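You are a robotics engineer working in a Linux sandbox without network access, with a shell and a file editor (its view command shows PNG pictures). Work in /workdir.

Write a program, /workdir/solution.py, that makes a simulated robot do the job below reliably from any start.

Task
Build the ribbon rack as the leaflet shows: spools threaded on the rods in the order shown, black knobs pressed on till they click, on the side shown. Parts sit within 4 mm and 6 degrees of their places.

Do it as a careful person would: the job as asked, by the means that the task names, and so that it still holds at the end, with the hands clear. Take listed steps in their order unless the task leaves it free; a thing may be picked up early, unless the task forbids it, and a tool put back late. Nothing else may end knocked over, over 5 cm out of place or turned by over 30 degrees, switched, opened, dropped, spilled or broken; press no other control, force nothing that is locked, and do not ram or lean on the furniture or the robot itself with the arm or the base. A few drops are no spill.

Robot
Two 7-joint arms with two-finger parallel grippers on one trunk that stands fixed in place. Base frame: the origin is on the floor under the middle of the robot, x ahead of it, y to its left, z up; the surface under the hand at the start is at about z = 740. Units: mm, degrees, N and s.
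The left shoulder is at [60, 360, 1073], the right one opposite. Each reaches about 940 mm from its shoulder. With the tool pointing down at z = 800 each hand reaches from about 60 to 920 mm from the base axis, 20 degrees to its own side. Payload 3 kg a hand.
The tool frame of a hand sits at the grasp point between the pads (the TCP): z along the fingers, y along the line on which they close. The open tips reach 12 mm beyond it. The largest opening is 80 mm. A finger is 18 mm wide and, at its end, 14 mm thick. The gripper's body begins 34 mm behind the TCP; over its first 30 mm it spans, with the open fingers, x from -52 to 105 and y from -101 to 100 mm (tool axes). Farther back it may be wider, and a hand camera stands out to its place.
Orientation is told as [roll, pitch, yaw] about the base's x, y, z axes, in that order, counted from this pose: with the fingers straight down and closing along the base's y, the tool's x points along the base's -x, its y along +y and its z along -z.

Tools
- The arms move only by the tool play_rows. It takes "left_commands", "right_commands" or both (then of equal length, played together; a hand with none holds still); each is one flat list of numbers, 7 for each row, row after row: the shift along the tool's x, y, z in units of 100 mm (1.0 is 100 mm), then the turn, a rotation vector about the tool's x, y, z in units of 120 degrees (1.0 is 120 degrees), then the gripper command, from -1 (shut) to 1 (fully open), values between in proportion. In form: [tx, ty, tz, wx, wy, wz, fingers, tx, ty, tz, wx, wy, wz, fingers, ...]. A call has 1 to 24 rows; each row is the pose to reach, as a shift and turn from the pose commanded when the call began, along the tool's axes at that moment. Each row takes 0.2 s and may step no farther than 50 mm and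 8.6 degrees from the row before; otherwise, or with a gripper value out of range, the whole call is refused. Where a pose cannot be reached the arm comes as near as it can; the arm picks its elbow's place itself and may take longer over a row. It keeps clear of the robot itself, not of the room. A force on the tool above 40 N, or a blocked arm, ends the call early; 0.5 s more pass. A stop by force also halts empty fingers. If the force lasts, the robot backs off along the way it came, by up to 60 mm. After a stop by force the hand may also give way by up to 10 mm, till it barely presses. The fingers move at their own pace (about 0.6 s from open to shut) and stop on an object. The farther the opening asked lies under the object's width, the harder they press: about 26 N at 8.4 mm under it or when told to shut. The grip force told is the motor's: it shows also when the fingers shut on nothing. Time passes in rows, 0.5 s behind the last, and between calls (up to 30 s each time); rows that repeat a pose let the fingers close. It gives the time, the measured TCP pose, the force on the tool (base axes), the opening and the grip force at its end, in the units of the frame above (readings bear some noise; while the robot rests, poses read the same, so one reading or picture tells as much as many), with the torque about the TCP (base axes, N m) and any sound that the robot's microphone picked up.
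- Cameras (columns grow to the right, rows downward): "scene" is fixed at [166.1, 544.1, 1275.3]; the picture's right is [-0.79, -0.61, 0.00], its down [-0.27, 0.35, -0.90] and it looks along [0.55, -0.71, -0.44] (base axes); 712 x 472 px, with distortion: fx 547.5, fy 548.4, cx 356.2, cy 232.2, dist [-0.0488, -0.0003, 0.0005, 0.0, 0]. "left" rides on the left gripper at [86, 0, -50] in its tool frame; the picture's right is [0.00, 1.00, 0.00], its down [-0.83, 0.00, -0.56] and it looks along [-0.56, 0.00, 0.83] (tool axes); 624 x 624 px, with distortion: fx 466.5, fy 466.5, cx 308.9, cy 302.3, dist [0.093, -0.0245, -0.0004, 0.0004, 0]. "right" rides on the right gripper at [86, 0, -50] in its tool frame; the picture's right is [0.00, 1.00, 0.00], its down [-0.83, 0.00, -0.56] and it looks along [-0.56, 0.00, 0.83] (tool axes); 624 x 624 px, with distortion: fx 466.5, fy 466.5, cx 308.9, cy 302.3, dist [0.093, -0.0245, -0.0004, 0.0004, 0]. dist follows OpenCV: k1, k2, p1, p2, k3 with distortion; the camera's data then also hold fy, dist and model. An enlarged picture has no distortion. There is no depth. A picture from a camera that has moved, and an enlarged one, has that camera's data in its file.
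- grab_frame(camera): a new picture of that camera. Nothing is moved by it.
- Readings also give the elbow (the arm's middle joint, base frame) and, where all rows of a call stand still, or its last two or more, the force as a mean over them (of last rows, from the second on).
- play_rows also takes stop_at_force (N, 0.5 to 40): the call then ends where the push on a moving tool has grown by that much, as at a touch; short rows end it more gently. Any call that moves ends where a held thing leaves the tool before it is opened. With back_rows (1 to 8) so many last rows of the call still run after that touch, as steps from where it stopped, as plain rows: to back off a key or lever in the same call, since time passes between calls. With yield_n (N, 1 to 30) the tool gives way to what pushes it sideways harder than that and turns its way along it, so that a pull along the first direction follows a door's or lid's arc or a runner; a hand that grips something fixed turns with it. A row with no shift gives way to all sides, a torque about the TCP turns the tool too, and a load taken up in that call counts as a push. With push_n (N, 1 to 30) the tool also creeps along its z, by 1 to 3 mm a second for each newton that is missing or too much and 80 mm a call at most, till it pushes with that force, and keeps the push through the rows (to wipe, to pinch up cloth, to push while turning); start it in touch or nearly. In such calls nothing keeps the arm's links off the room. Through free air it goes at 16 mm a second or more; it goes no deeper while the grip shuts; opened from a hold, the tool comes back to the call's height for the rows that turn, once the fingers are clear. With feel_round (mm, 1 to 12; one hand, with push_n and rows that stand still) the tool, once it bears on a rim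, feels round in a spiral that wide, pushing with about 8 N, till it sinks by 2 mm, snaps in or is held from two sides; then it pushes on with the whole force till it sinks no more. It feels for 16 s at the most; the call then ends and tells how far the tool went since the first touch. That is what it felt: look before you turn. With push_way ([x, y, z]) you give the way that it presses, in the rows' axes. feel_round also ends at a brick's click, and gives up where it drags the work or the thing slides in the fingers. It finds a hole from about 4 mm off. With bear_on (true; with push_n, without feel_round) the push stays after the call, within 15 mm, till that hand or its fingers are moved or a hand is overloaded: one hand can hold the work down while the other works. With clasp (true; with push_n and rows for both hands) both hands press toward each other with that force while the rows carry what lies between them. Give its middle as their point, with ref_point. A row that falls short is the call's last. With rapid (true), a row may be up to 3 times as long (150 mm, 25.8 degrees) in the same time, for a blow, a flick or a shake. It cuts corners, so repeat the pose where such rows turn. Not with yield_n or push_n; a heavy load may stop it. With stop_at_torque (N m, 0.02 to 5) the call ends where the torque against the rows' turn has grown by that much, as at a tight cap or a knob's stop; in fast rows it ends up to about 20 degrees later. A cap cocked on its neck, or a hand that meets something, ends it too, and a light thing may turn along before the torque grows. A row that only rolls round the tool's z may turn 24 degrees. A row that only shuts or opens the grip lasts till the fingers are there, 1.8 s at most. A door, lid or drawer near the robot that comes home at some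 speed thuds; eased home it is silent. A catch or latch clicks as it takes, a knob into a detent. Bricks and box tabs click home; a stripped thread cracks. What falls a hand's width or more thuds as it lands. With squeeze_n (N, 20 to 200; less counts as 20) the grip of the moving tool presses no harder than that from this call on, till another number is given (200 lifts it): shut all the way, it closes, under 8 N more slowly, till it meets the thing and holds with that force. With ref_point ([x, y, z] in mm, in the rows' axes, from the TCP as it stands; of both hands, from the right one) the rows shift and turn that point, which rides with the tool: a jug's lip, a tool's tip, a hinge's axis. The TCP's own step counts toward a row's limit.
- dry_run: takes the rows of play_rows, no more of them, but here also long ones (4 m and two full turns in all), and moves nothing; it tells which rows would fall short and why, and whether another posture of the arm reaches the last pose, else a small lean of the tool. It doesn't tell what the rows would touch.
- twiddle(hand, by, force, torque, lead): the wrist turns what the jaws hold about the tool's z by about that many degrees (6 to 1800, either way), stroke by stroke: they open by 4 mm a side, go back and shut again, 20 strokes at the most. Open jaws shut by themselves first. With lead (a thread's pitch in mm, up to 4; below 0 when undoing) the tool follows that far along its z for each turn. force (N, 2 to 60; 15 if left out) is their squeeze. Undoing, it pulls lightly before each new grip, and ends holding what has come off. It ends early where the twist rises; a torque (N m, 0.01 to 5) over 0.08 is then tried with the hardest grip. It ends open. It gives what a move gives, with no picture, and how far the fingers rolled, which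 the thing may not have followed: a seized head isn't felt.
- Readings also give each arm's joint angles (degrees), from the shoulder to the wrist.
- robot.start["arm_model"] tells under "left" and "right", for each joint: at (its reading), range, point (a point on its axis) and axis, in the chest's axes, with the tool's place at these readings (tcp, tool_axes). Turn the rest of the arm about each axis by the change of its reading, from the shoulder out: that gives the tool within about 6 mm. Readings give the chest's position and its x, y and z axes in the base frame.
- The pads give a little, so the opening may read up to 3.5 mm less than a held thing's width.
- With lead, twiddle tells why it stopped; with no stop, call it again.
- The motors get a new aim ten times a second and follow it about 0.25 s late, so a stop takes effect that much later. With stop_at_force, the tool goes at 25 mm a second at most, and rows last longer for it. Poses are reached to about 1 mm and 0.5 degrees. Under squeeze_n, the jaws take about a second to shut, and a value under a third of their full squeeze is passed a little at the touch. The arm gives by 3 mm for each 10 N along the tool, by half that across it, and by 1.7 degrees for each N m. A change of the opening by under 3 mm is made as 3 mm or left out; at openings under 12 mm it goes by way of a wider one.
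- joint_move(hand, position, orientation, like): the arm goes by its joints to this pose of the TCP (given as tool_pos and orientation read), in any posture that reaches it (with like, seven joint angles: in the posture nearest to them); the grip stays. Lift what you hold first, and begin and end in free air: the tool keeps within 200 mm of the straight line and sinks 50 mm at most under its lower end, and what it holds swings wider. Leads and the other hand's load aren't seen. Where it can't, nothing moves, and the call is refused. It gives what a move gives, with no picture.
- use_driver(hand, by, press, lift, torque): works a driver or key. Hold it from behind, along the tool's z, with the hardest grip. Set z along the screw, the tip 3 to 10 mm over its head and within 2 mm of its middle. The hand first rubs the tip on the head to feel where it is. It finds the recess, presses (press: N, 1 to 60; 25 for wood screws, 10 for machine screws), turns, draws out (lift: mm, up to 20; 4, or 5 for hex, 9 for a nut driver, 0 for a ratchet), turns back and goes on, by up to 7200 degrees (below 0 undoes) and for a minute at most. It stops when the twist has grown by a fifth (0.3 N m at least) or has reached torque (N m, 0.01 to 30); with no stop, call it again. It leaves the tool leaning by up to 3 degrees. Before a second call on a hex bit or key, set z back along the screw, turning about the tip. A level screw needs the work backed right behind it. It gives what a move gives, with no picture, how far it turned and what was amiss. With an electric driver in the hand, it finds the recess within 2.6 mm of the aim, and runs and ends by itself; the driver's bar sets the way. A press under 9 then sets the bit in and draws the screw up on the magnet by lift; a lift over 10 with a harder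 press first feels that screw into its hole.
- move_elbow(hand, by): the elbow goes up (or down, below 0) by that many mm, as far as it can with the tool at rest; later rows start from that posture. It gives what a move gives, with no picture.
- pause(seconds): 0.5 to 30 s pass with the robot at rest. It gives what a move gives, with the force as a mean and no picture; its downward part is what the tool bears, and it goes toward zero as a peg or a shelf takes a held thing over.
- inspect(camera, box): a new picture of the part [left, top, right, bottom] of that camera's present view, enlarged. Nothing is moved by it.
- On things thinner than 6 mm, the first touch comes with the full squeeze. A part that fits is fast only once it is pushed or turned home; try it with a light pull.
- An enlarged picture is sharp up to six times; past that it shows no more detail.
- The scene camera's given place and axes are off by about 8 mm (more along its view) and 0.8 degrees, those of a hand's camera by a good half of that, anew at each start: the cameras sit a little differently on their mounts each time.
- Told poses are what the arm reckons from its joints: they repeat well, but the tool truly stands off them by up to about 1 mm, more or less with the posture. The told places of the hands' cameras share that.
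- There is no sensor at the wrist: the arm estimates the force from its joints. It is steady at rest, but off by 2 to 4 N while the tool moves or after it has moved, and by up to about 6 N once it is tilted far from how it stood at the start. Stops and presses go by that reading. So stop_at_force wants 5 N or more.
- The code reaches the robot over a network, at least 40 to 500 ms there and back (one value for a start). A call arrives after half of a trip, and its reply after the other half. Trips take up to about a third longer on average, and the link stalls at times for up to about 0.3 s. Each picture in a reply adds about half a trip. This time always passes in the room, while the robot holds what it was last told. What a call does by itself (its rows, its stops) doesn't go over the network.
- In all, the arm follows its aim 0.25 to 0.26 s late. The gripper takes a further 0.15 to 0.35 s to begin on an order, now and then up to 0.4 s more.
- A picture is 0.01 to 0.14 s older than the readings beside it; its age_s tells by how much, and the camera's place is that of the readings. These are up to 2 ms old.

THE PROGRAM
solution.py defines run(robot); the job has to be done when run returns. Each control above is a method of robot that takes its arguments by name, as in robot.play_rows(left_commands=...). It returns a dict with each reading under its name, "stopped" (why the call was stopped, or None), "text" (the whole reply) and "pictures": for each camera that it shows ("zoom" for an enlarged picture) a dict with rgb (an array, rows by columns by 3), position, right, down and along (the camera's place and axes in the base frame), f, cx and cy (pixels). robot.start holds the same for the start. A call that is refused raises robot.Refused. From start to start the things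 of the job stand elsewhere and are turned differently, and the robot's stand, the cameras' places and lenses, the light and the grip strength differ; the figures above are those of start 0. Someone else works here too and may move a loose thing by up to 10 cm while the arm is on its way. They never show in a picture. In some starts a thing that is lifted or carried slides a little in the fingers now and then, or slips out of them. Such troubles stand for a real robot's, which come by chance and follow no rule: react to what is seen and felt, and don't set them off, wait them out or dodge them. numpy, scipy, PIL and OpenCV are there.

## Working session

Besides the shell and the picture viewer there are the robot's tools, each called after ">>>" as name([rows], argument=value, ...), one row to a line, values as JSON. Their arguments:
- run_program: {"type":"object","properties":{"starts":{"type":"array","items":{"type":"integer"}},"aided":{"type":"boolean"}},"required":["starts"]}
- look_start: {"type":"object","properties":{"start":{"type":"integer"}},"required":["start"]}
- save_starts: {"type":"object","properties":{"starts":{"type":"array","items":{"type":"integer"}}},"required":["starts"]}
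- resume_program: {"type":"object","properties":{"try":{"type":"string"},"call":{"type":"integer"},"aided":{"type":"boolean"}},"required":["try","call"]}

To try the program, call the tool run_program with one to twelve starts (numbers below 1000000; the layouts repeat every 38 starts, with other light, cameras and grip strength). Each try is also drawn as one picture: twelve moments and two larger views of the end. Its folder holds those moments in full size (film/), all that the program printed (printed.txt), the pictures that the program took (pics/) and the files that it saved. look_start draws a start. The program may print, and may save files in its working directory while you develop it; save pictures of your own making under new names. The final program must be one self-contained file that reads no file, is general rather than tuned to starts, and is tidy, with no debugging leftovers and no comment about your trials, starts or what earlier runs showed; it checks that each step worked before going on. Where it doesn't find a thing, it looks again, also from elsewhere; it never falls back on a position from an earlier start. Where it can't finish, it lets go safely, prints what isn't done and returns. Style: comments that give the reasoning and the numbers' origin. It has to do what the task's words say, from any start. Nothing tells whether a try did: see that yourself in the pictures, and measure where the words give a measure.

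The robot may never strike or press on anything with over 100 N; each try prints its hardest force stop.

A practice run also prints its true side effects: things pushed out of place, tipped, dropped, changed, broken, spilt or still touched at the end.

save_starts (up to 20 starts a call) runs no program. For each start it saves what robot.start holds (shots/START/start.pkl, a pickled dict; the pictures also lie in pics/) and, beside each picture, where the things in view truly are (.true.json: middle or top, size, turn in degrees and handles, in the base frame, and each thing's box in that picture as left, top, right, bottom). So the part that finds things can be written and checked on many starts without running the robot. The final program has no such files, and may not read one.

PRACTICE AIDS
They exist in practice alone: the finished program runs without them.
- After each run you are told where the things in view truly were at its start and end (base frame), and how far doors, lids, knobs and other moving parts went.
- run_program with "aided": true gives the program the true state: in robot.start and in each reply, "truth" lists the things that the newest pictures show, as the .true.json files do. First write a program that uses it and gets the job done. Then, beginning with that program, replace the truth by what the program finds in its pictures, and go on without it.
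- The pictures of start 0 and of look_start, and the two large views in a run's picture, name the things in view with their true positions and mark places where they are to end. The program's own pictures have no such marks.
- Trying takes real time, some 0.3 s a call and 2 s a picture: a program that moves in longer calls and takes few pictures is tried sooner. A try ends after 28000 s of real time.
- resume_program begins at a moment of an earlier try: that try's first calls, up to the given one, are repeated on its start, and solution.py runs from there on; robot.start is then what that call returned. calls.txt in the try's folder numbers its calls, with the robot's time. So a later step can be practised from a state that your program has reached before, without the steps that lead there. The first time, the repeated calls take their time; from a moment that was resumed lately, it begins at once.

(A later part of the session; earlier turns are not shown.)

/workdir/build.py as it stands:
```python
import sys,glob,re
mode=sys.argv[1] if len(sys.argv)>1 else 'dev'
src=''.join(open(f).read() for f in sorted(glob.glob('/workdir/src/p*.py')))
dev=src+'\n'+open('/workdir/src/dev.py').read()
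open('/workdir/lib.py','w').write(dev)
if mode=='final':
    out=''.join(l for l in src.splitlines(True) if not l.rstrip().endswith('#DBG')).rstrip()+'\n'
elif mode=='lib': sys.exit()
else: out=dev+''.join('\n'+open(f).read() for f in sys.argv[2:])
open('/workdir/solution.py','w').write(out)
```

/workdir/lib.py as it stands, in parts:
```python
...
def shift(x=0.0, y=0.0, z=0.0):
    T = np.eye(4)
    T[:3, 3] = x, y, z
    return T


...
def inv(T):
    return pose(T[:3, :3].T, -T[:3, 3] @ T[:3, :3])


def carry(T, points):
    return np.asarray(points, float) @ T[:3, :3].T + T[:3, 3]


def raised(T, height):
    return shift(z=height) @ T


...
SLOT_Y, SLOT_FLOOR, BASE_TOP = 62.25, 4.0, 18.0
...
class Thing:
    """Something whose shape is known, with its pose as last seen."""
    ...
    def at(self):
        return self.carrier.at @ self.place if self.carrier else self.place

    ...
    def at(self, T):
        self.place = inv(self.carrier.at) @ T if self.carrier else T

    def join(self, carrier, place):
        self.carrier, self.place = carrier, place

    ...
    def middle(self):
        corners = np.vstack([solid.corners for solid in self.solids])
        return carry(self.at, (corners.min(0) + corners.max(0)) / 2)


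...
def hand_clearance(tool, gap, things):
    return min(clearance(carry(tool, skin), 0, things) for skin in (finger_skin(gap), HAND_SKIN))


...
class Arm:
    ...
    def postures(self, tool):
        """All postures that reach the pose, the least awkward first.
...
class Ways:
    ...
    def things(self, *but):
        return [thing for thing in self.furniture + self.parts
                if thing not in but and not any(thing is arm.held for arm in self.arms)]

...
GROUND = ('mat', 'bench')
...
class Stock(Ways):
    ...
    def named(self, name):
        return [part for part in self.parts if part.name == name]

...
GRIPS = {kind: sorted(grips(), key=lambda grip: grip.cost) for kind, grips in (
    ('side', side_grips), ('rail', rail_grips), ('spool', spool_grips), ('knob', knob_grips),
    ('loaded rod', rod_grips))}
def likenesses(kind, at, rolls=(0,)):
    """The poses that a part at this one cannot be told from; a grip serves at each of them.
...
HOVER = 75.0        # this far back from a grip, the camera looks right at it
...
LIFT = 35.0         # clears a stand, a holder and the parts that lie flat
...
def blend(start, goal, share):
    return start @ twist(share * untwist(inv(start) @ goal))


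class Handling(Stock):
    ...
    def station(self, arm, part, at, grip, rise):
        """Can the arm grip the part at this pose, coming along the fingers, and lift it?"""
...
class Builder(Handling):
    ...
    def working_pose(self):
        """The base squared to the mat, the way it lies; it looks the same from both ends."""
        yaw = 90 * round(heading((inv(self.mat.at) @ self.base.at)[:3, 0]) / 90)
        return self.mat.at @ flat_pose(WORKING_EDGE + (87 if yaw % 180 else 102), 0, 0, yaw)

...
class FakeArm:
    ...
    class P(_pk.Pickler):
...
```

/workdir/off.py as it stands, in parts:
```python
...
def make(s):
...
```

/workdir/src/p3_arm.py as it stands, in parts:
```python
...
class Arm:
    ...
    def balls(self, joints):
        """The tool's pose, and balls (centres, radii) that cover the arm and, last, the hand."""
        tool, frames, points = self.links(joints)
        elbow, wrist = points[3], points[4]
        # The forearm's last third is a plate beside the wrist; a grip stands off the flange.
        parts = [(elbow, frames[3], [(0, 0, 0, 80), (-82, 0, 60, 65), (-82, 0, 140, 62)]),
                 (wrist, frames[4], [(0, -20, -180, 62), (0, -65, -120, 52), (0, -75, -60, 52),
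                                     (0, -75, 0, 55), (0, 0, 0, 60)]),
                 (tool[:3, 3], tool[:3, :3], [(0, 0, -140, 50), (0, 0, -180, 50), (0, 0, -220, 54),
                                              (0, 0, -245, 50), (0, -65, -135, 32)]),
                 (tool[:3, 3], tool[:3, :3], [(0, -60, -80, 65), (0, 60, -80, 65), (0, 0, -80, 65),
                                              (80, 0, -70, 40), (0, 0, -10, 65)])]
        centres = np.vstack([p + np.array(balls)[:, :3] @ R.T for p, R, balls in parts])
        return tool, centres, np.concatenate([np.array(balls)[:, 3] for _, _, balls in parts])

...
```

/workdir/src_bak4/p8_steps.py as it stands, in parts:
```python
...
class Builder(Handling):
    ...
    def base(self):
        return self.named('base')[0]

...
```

View /workdir/v/a.png

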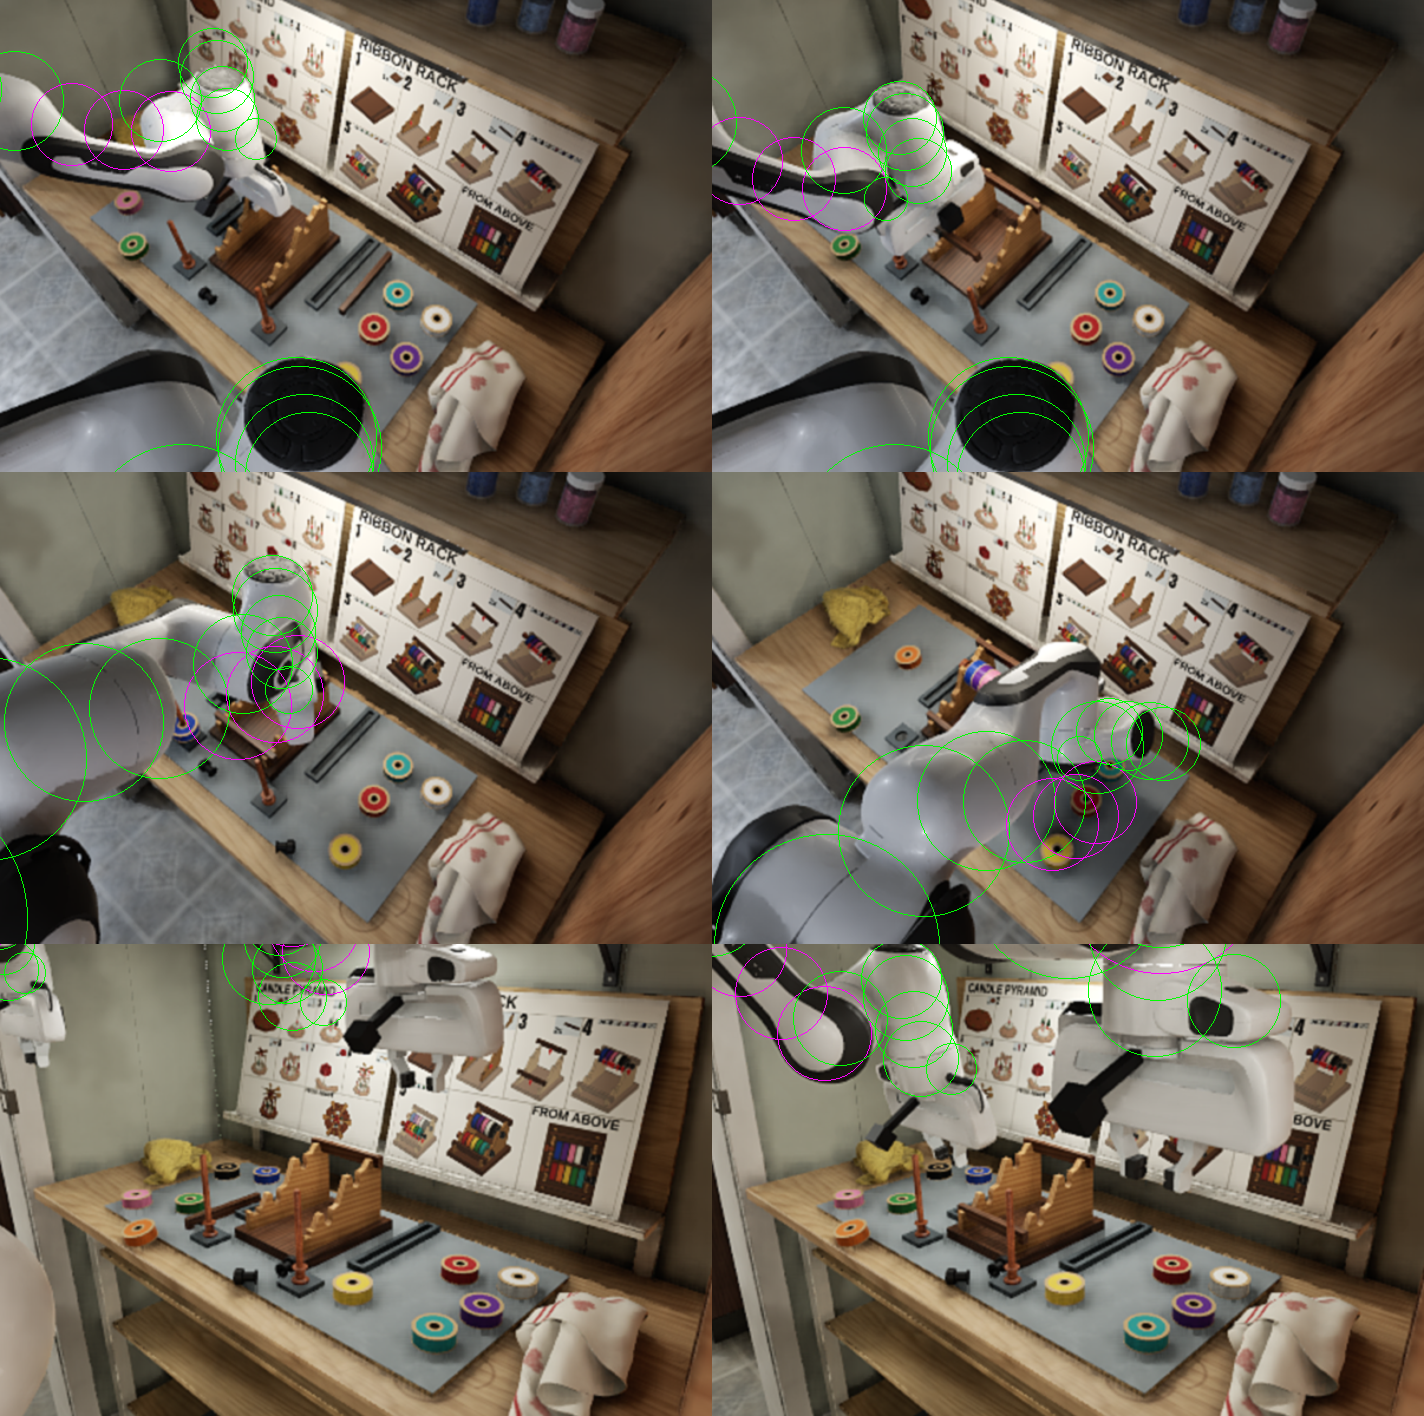

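```bash
cd /workdir && cp -r src src_bak5 && python3 - <<'E'
import re
p='src/p3_arm.py'; s=open(p).read()
old=s[s.index("        # The forearm's last third is a plate"):s.index("                 (tool[:3, 3], tool[:3, :3], [(0, 0, -140")]
new='''        # The forearm's last third is a plate on the wrist's inner side, and a handle stands
        # off the flange.
        plate = [(0, -y * self.outward, z, radius) for y, z, radius in (
            (20, -180, 62), (65, -120, 52), (75, -60, 52), (75, 0, 55), (0, 0, 60))]
        parts = [(elbow, frames[3], [(0, 0, 0, 80), (-82, 0, 60, 65), (-82, 0, 140, 62)]),
                 (wrist, frames[4], plate),
'''
s=s.replace(old,new); open(p,'w').write(s)
E
python3 build.py lib
cat > plot.py <<'E'
from lib import *
from PIL import Image,ImageDraw
def top(w,extra=(),scale=1.2,hl=()):
    im=Image.new('RGB',(int(900*scale),int(480*scale)),'white'); d=ImageDraw.Draw(im); B=inv(w.mat.at)
    def px(P): P=carry(B,P); return np.c_[(450-P[:,1])*scale,(170-P[:,0])*scale]
    for t in [w.mat]+[t for t in w.furniture if t.kind in('stand','holder','cloths')]+w.parts+list(extra):
        for s in t.solids:
            p=px(carry(t.at,s.corners)); h=p[ConvexHull(p).vertices]
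            d.polygon([tuple(x) for x in h],outline='red' if t in hl or t in extra else 'black')
        if t in w.parts: d.text(tuple(px(t.middle[None])[0]-[10,5]),t.name[:5],fill='blue')
    d.line([(0,(170-102)*scale),(im.width,(170-102)*scale)],fill='gray'); d.line([(0,(170+285)*scale),(im.width,(170+285)*scale)],fill='gray')
    return im
def grid(ims,cols,out='v/a.png'):
    W,H=ims[0].size; S=Image.new('RGB',(W*cols,H*((len(ims)+cols-1)//cols)),'white')
    for i,im in enumerate(ims): S.paste(im,(W*(i%cols),H*(i//cols)))
    S.save(out)
E
cat > t4.py <<'E'
from plot import *
import off
ims=[]
for s in (3,21,33,13,32,28,26,12):
    w=off.make(s); im=top(w,scale=0.75); ImageDraw.Draw(im).text((5,5),f'{s} M={w.mat.at[:2,3].round()}',fill='red'); ims.append(im)
grid(ims,2)
E
python3 t4.py
```

```text
(no output)
```

View /workdir/v/a.png

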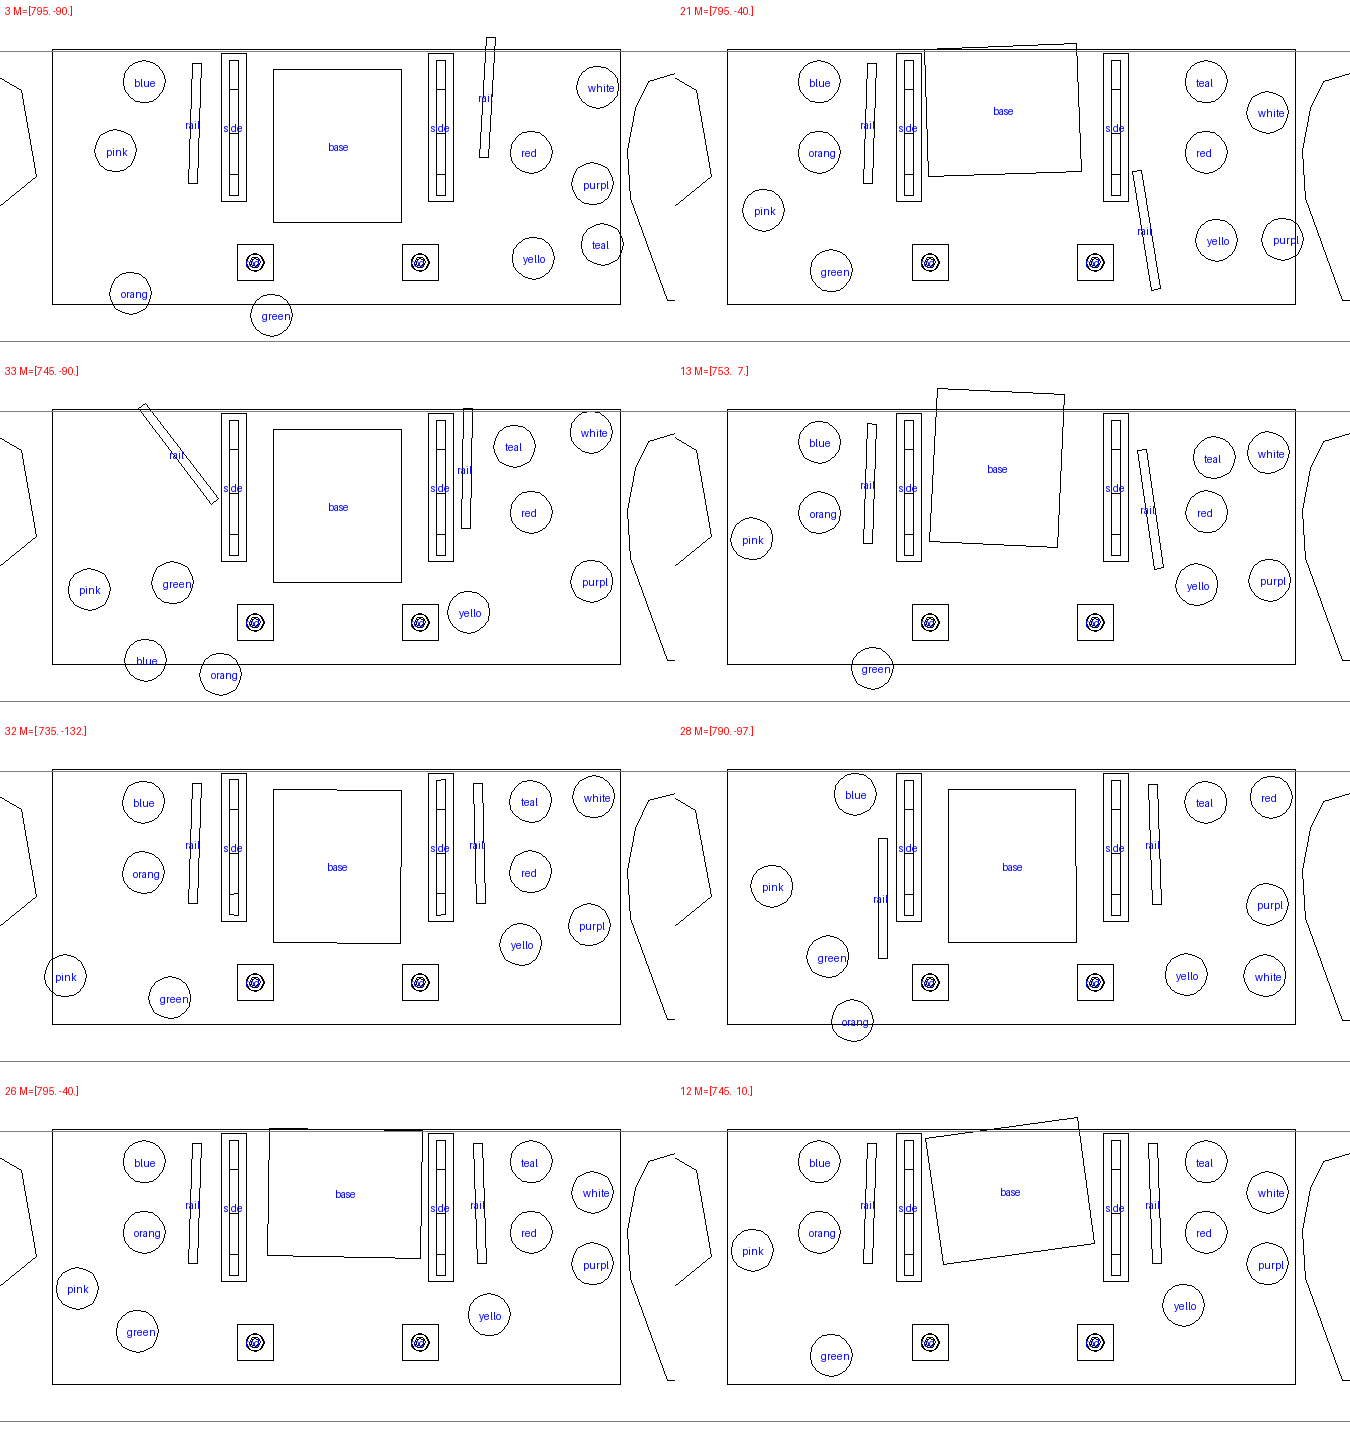

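```bash
cd /workdir && grep -nE "rail" runs/024_start3/log.txt | sed -E 's/ +/ /g' | cut -c1-130 | awk '/True|found|aside|TROUBLE/' | head -24; grep -E "spot rail \[ ?8[34]" runs/024_start3/log.txt | head; for s in 0 2 5 6 7; do grep "found rail" runs/024_start$s/log.txt | tr '\n' ' '; echo; done; grep -hE "spot rail" runs/024*/log.txt | sed -E 's/ +/ /g' | awk '$(NF-3)>0.6' | sort -u | cut -c1-80 | awk '{printf "%s | ", $0; if (NR%2==0) print ""}' | head -20
```

```text
169: spot rail [799.8 99.7 759. ] support 0.86 share 0.85 True
174: found rail [799.8 99.7 759. ] -1.9
190: spot rail [885.6 -53.6 759. ] support 0.73 share 0.73 True
193: spot rail [885.7 -53.5 759. ] support 0.73 share 0.73 True
194: found rail [885.6 -53.6 759. ] -90.1
195: confirm rail support 0.94 share 1.0 True moved [ 0.9 0.1 0. 0. 0. -0.1] at [800.8 99.8 759. ]
237: confirm rail support 0.96 share 1.0 True moved [-0.2 0.1 -0. -0. 0. -0.1] at [800.6 99.9 759. ]
268: confirm rail support 0.88 share 1.0 True moved [ 0.2 -0.2 0. 0. -0. 0.3] at [800.7 99.6 759. ]
309:aside rail 12 inf
539: confirm rail support 0.64 share 0.74 True moved [-5.4 1.5 0. 0. -0. 0.2] at [887.1 -48.2 759. ]
578:aside rail 12 4.28
584: confirm rail support 0.95 share 1.0 True moved [-0. -0.1 0.1 -0.1 -0.1 -0.3] at [800.7 99.5 759.1]
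589: confirm rail support 0.98 share 1.0 True moved [-0.5 -0.1 -0.1 -0. 0.2 -0. ] at [800.2 99.4 759. ]
604: confirm rail support 0.97 share 1.0 True moved [-0. 0. -0.3 0.1 0.1 0.1] at [720.5 117.7 759. ]
615: confirm rail support 1.0 share 1.0 True moved [ 0.1 -0.1 0. -0. -0.1 -0.1] at [720.6 117.6 759. ]
622: confirm rail support 1.0 share 1.0 True moved [-0. 0.2 0. 0.1 0. 0.1] at [720.5 117.8 759. ]
652: confirm rail support 0.94 share 0.94 True moved [-0.2 -0.2 -0.6 -1.8 -0. 0.1] at [824.6 -91. 873.5]
656:aside rail 12 inf
657:TROUBLE no grip takes the rail to its place
659:aside rail 12 inf
660:TROUBLE no grip takes the rail to its place
662:aside rail 12 inf
663:TROUBLE no grip takes the rail to its place
665:aside rail 12 inf
   found rail [799.8  49.5 759. ] -2.1    found rail [ 800.2 -331.   759. ] 2.1 
   found rail [792.8 146.8 759. ] -1.2    found rail [ 797.3 -232.5  759. ] 2.4 
   found rail [802. 156. 759.] -1.4    found rail [ 806.5 -224.5  759. ] 2.8 
   found rail [639.5 182.5 759. ] 1.3    found rail [ 750.  -180.4  759. ] 2.0 
   found rail [ 754.  -177.3  759. ] 1.8    found rail [755.2 203.2 759. ] -2.2 
 spot rail [ 562.3 -310.6 759. ] support 0.65 share 1.0 False |  spot rail [ 750. -180.4 759. ] support 0.86 share 1.0 True | 
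 spot rail [ 754. -177.3 759. ] support 0.9 share 0.82 True |  spot rail [ 797.3 -232.5 759. ] support 0.85 share 0.6 True | 
 spot rail [ 799.5 -330.2 759. ] support 0.88 share 0.58 True |  spot rail [ 800.2 -331. 759. ] support 0.94 share 1.0 True | 
 spot rail [ 806.5 -224.5 759. ] support 0.93 share 1.0 True |  spot rail [ 885. -101.9 759. ] support 0.63 share 0.86 False | 
 spot rail [ 885.5 -129.3 759. ] support 0.73 share 0.75 False |  spot rail [ 886.2 -127.5 759. ] support 0.71 share 0.74 False | 
 spot rail [507.7 73.7 759. ] support 0.63 share 0.87 False |  spot rail [510.1 263.2 759. ] support 0.67 share 1.0 False | 
 spot rail [639.5 182.5 759. ] support 0.89 share 0.95 True |  spot rail [755.2 203.2 759. ] support 0.96 share 1.0 True | 
 spot rail [755.5 202.7 759. ] support 0.9 share 1.0 False |  spot rail [792.8 146.8 759. ] support 0.89 share 0.83 True | 
 spot rail [799.8 49.5 759. ] support 0.93 share 1.0 True |  spot rail [799.8 99.7 759. ] support 0.86 share 0.85 True | 
 spot rail [802. 156. 759.] support 0.87 share 1.0 True |  spot rail [836. -28.9 759. ] support 0.74 share 0.75 False | 
 spot rail [836. 0.5 759. ] support 0.72 share 0.66 False |  spot rail [836. 48. 759.] support 0.72 share 0.75 False | 
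 spot rail [836.1 -43. 759. ] support 0.73 share 0.62 False |  spot rail [836.3 17. 759. ] support 0.72 share 0.67 False | 
 spot rail [836.4 -34. 759. ] support 0.7 share 0.63 False |  spot rail [836.4 48.4 759. ] support 0.73 share 0.75 False | 
 spot rail [838.1 -26.4 758.6] support 0.65 share 0.74 False |  spot rail [838.5 49.6 758.5] support 0.67 share 0.72 False | 
 spot rail [839.3 -24.6 759. ] support 0.66 share 0.74 False |  spot rail [885.1 -83.3 759. ] support 0.62 share 0.73 False | 
 spot rail [885.6 -53.6 759. ] support 0.73 share 0.73 True |  spot rail [885.7 -27.4 759. ] support 0.64 share 0.61 False | 
 spot rail [885.7 -53.5 759. ] support 0.73 share 0.73 True |  spot rail [886.2 -94. 759. ] support 0.72 share 0.67 False | 
 spot rail [886.3 -50.9 759. ] support 0.72 share 0.75 False |  spot rail [887.1 22.5 759. ] support 0.61 share 0.6 False | 
 spot rail [887.3 3.7 759. ] support 0.65 share 0.72 False |  spot rail [888.1 21.5 759. ] support 0.65 share 0.6 False | 
 spot rail [888.2 25.7 759. ] support 0.68 share 0.59 False |  spot rail [899.7 19.4 758.8] support 0.62 share 0.83 False | 
```

```bash
cd /workdir && cat > why.py <<'E'
from lib import *
import collections
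def why(w,part,top=6,grips=None,poses=None):
    rows=[]
    for g in grips or GRIPS[part.kind]:
        for at in poses or likenesses(part.kind,part.at):
            tool=at@g.tool; things=w.things(part)
            if tool[2,2]>0.3: continue
            ends=tool@shift(z=-HOVER),raised(tool,LIFT)
            gaps=sorted((round(min(hand_clearance(T,g.opening,[t]) for T in (tool,blend(tool,ends[0],.4),blend(tool,ends[1],.5),*ends)),1),t.name) for t in things+[Thing(part.kind,at,'self')] if t.name!='self')
            gaps=[x for x in gaps if not(x[1] in GROUND and x[0]>1.2)]
            rows.append((gaps[0][0],gaps[:2],g,at))
    rows.sort(key=lambda r:-r[0])
    for gap,gs,g,at in rows[:top]:
        tool=at@g.tool
        print('  ',[(float(a),b) for a,b in gs],'open',g.opening,'cost',round(g.cost,1),'z',tool[:3,2].round(2),'y',tool[:3,1].round(2),'ik',[len(a.postures(tool)) for a in w.arms],'st',[bool(w.station(a,part,at,g,LIFT)) for a in w.arms])
E
cat > t4.py <<'E'
from why import *
import off
def frame(w):
    w.base.at=w.working_pose()
    for s,y in zip(w.named('side'),(SLOT_Y,-SLOT_Y)): s.join(w.base,shift(0,y,4))
for s,n in ((13,'white'),(32,'white'),(28,'red')):
    w=off.make(s); frame(w); print(s,n); why(w,w.named(n)[0],5)
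for s in (21,33,28):
    w=off.make(s); frame(w); 
    for r in w.named('rail'): print(s,'rail',(inv(w.mat.at)@r.at)[:2,3].round()); why(w,r,2)
E
python3 t4.py
```

```text
13 white
   [(1.1, 'room'), (2.8, 'teal')] open 74 cost 0.9 z [ 0.32 -0.19 -0.93] y [0.5  0.87 0.  ] ik [0, 89] st [False, False]
   [(1.1, 'room'), (3.3, 'red')] open 65 cost 1.9 z [ 0.32 -0.19 -0.93] y [0.5  0.87 0.  ] ik [0, 89] st [False, False]
   [(-1.6, 'teal'), (0.0, 'room')] open 65 cost 1.0 z [ 0.  0. -1.] y [0.26 0.97 0.  ] ik [0, 58] st [False, False]
   [(-1.6, 'teal'), (5.7, 'cloths')] open 65 cost 1.9 z [ 0.36 -0.1  -0.93] y [0.26 0.97 0.  ] ik [0, 88] st [False, False]
   [(-1.7, 'teal'), (9.9, 'room')] open 65 cost 1.5 z [ 0.2  -0.05 -0.98] y [0.26 0.97 0.  ] ik [0, 72] st [False, False]
32 white
   [(1.1, 'room'), (4.9, 'teal')] open 74 cost 0.9 z [ 0.37 -0.   -0.93] y [0. 1. 0.] ik [0, 73] st [False, False]
   [(1.1, 'room'), (5.7, 'cloths')] open 65 cost 1.9 z [ 0.37 -0.   -0.93] y [0. 1. 0.] ik [0, 73] st [False, False]
   [(-0.0, 'cloths'), (4.6, 'teal')] open 74 cost 4.8 z [ 0.68  0.18 -0.71] y [ 0.26 -0.97  0.  ] ik [0, 253] st [False, False]
   [(-0.0, 'cloths'), (7.1, 'room')] open 65 cost 5.8 z [ 0.68  0.18 -0.71] y [ 0.26 -0.97  0.  ] ik [0, 253] st [False, False]
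   [(-2.0, 'room'), (4.8, 'teal')] open 74 cost 0.9 z [ 0.36  0.1  -0.93] y [-0.26  0.97  0.  ] ik [0, 78] st [False, False]
28 red
   [(1.9, 'room'), (3.6, 'purple')] open 74 cost 0.9 z [ 0.37 -0.   -0.93] y [0. 1. 0.] ik [0, 62] st [False, False]
   [(1.9, 'room'), (3.6, 'purple')] open 65 cost 1.9 z [ 0.37 -0.   -0.93] y [0. 1. 0.] ik [0, 62] st [False, False]
   [(-0.6, 'cloths'), (7.5, 'room')] open 74 cost 4.8 z [ 0.68  0.18 -0.71] y [ 0.26 -0.97  0.  ] ik [0, 116] st [False, False]
   [(-0.6, 'cloths'), (7.5, 'room')] open 65 cost 5.8 z [ 0.68  0.18 -0.71] y [ 0.26 -0.97  0.  ] ik [0, 116] st [False, False]
   [(-1.5, 'room'), (3.6, 'purple')] open 74 cost 0.9 z [ 0.36  0.1  -0.93] y [-0.26  0.97  0.  ] ik [0, 59] st [False, False]
21 rail [  5. 190.]
   [(12.7, 'stand'), (15.8, 'orange')] open 20 cost 12.0 z [ 0.24 -0.01 -0.97] y [0.03 1.   0.  ] ik [79, 0] st [True, False]
   [(12.4, 'stand'), (13.0, 'orange')] open 20 cost 15.5 z [ 0.  0. -1.] y [-0.03 -1.    0.  ] ik [61, 0] st [True, False]
21 rail [-137. -179.]
   [(27.8, 'rod'), (27.9, 'holder')] open 24 cost 20.1 z [ 0.43  0.07 -0.9 ] y [-0.16  0.99  0.  ] ik [62, 292] st [True, True]
   [(27.5, 'holder'), (30.6, 'rod')] open 24 cost 24.5 z [ 0.49  0.08 -0.87] y [ 0.16 -0.99  0.  ] ik [64, 262] st [True, True]
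33 rail [ 45. 212.]
   [(13.6, 'room'), (15.5, 'side')] open 24 cost 21.9 z [ 0.51  0.16 -0.85] y [ 0.59 -0.78  0.21] ik [106, 51] st [True, False]
   [(9.3, 'stand'), (21.9, 'room')] open 24 cost 25.4 z [ 0.13 -0.17 -0.98] y [-0.59  0.78 -0.21] ik [59, 0] st [True, False]
33 rail [  25. -173.]
   [(8.9, 'stand'), (12.5, 'side')] open 24 cost 16.0 z [ 0.    0.21 -0.98] y [0.02 0.98 0.21] ik [0, 71] st [False, True]
   [(8.9, 'stand'), (12.7, 'side')] open 24 cost 16.6 z [ 0.    0.21 -0.98] y [0.02 0.98 0.21] ik [0, 67] st [False, True]
28 rail [-68. 173.]
   [(9.8, 'side'), (14.3, 'stand')] open 24 cost 26.9 z [-0.5  -0.19 -0.85] y [-0.02  0.98 -0.21] ik [38, 0] st [True, False]
   [(9.8, 'side'), (16.5, 'green')] open 24 cost 27.8 z [-0.5  -0.19 -0.85] y [-0.02  0.98 -0.21] ik [46, 0] st [True, False]
28 rail [   4. -190.]
   [(12.9, 'stand'), (16.3, 'yellow')] open 20 cost 12.0 z [ 0.24  0.01 -0.97] y [-0.05  1.    0.  ] ik [0, 90] st [False, True]
   [(12.7, 'stand'), (21.1, 'side')] open 20 cost 16.2 z [ 0.26  0.01 -0.97] y [ 0.05 -1.    0.  ] ik [0, 64] st [False, True]
```

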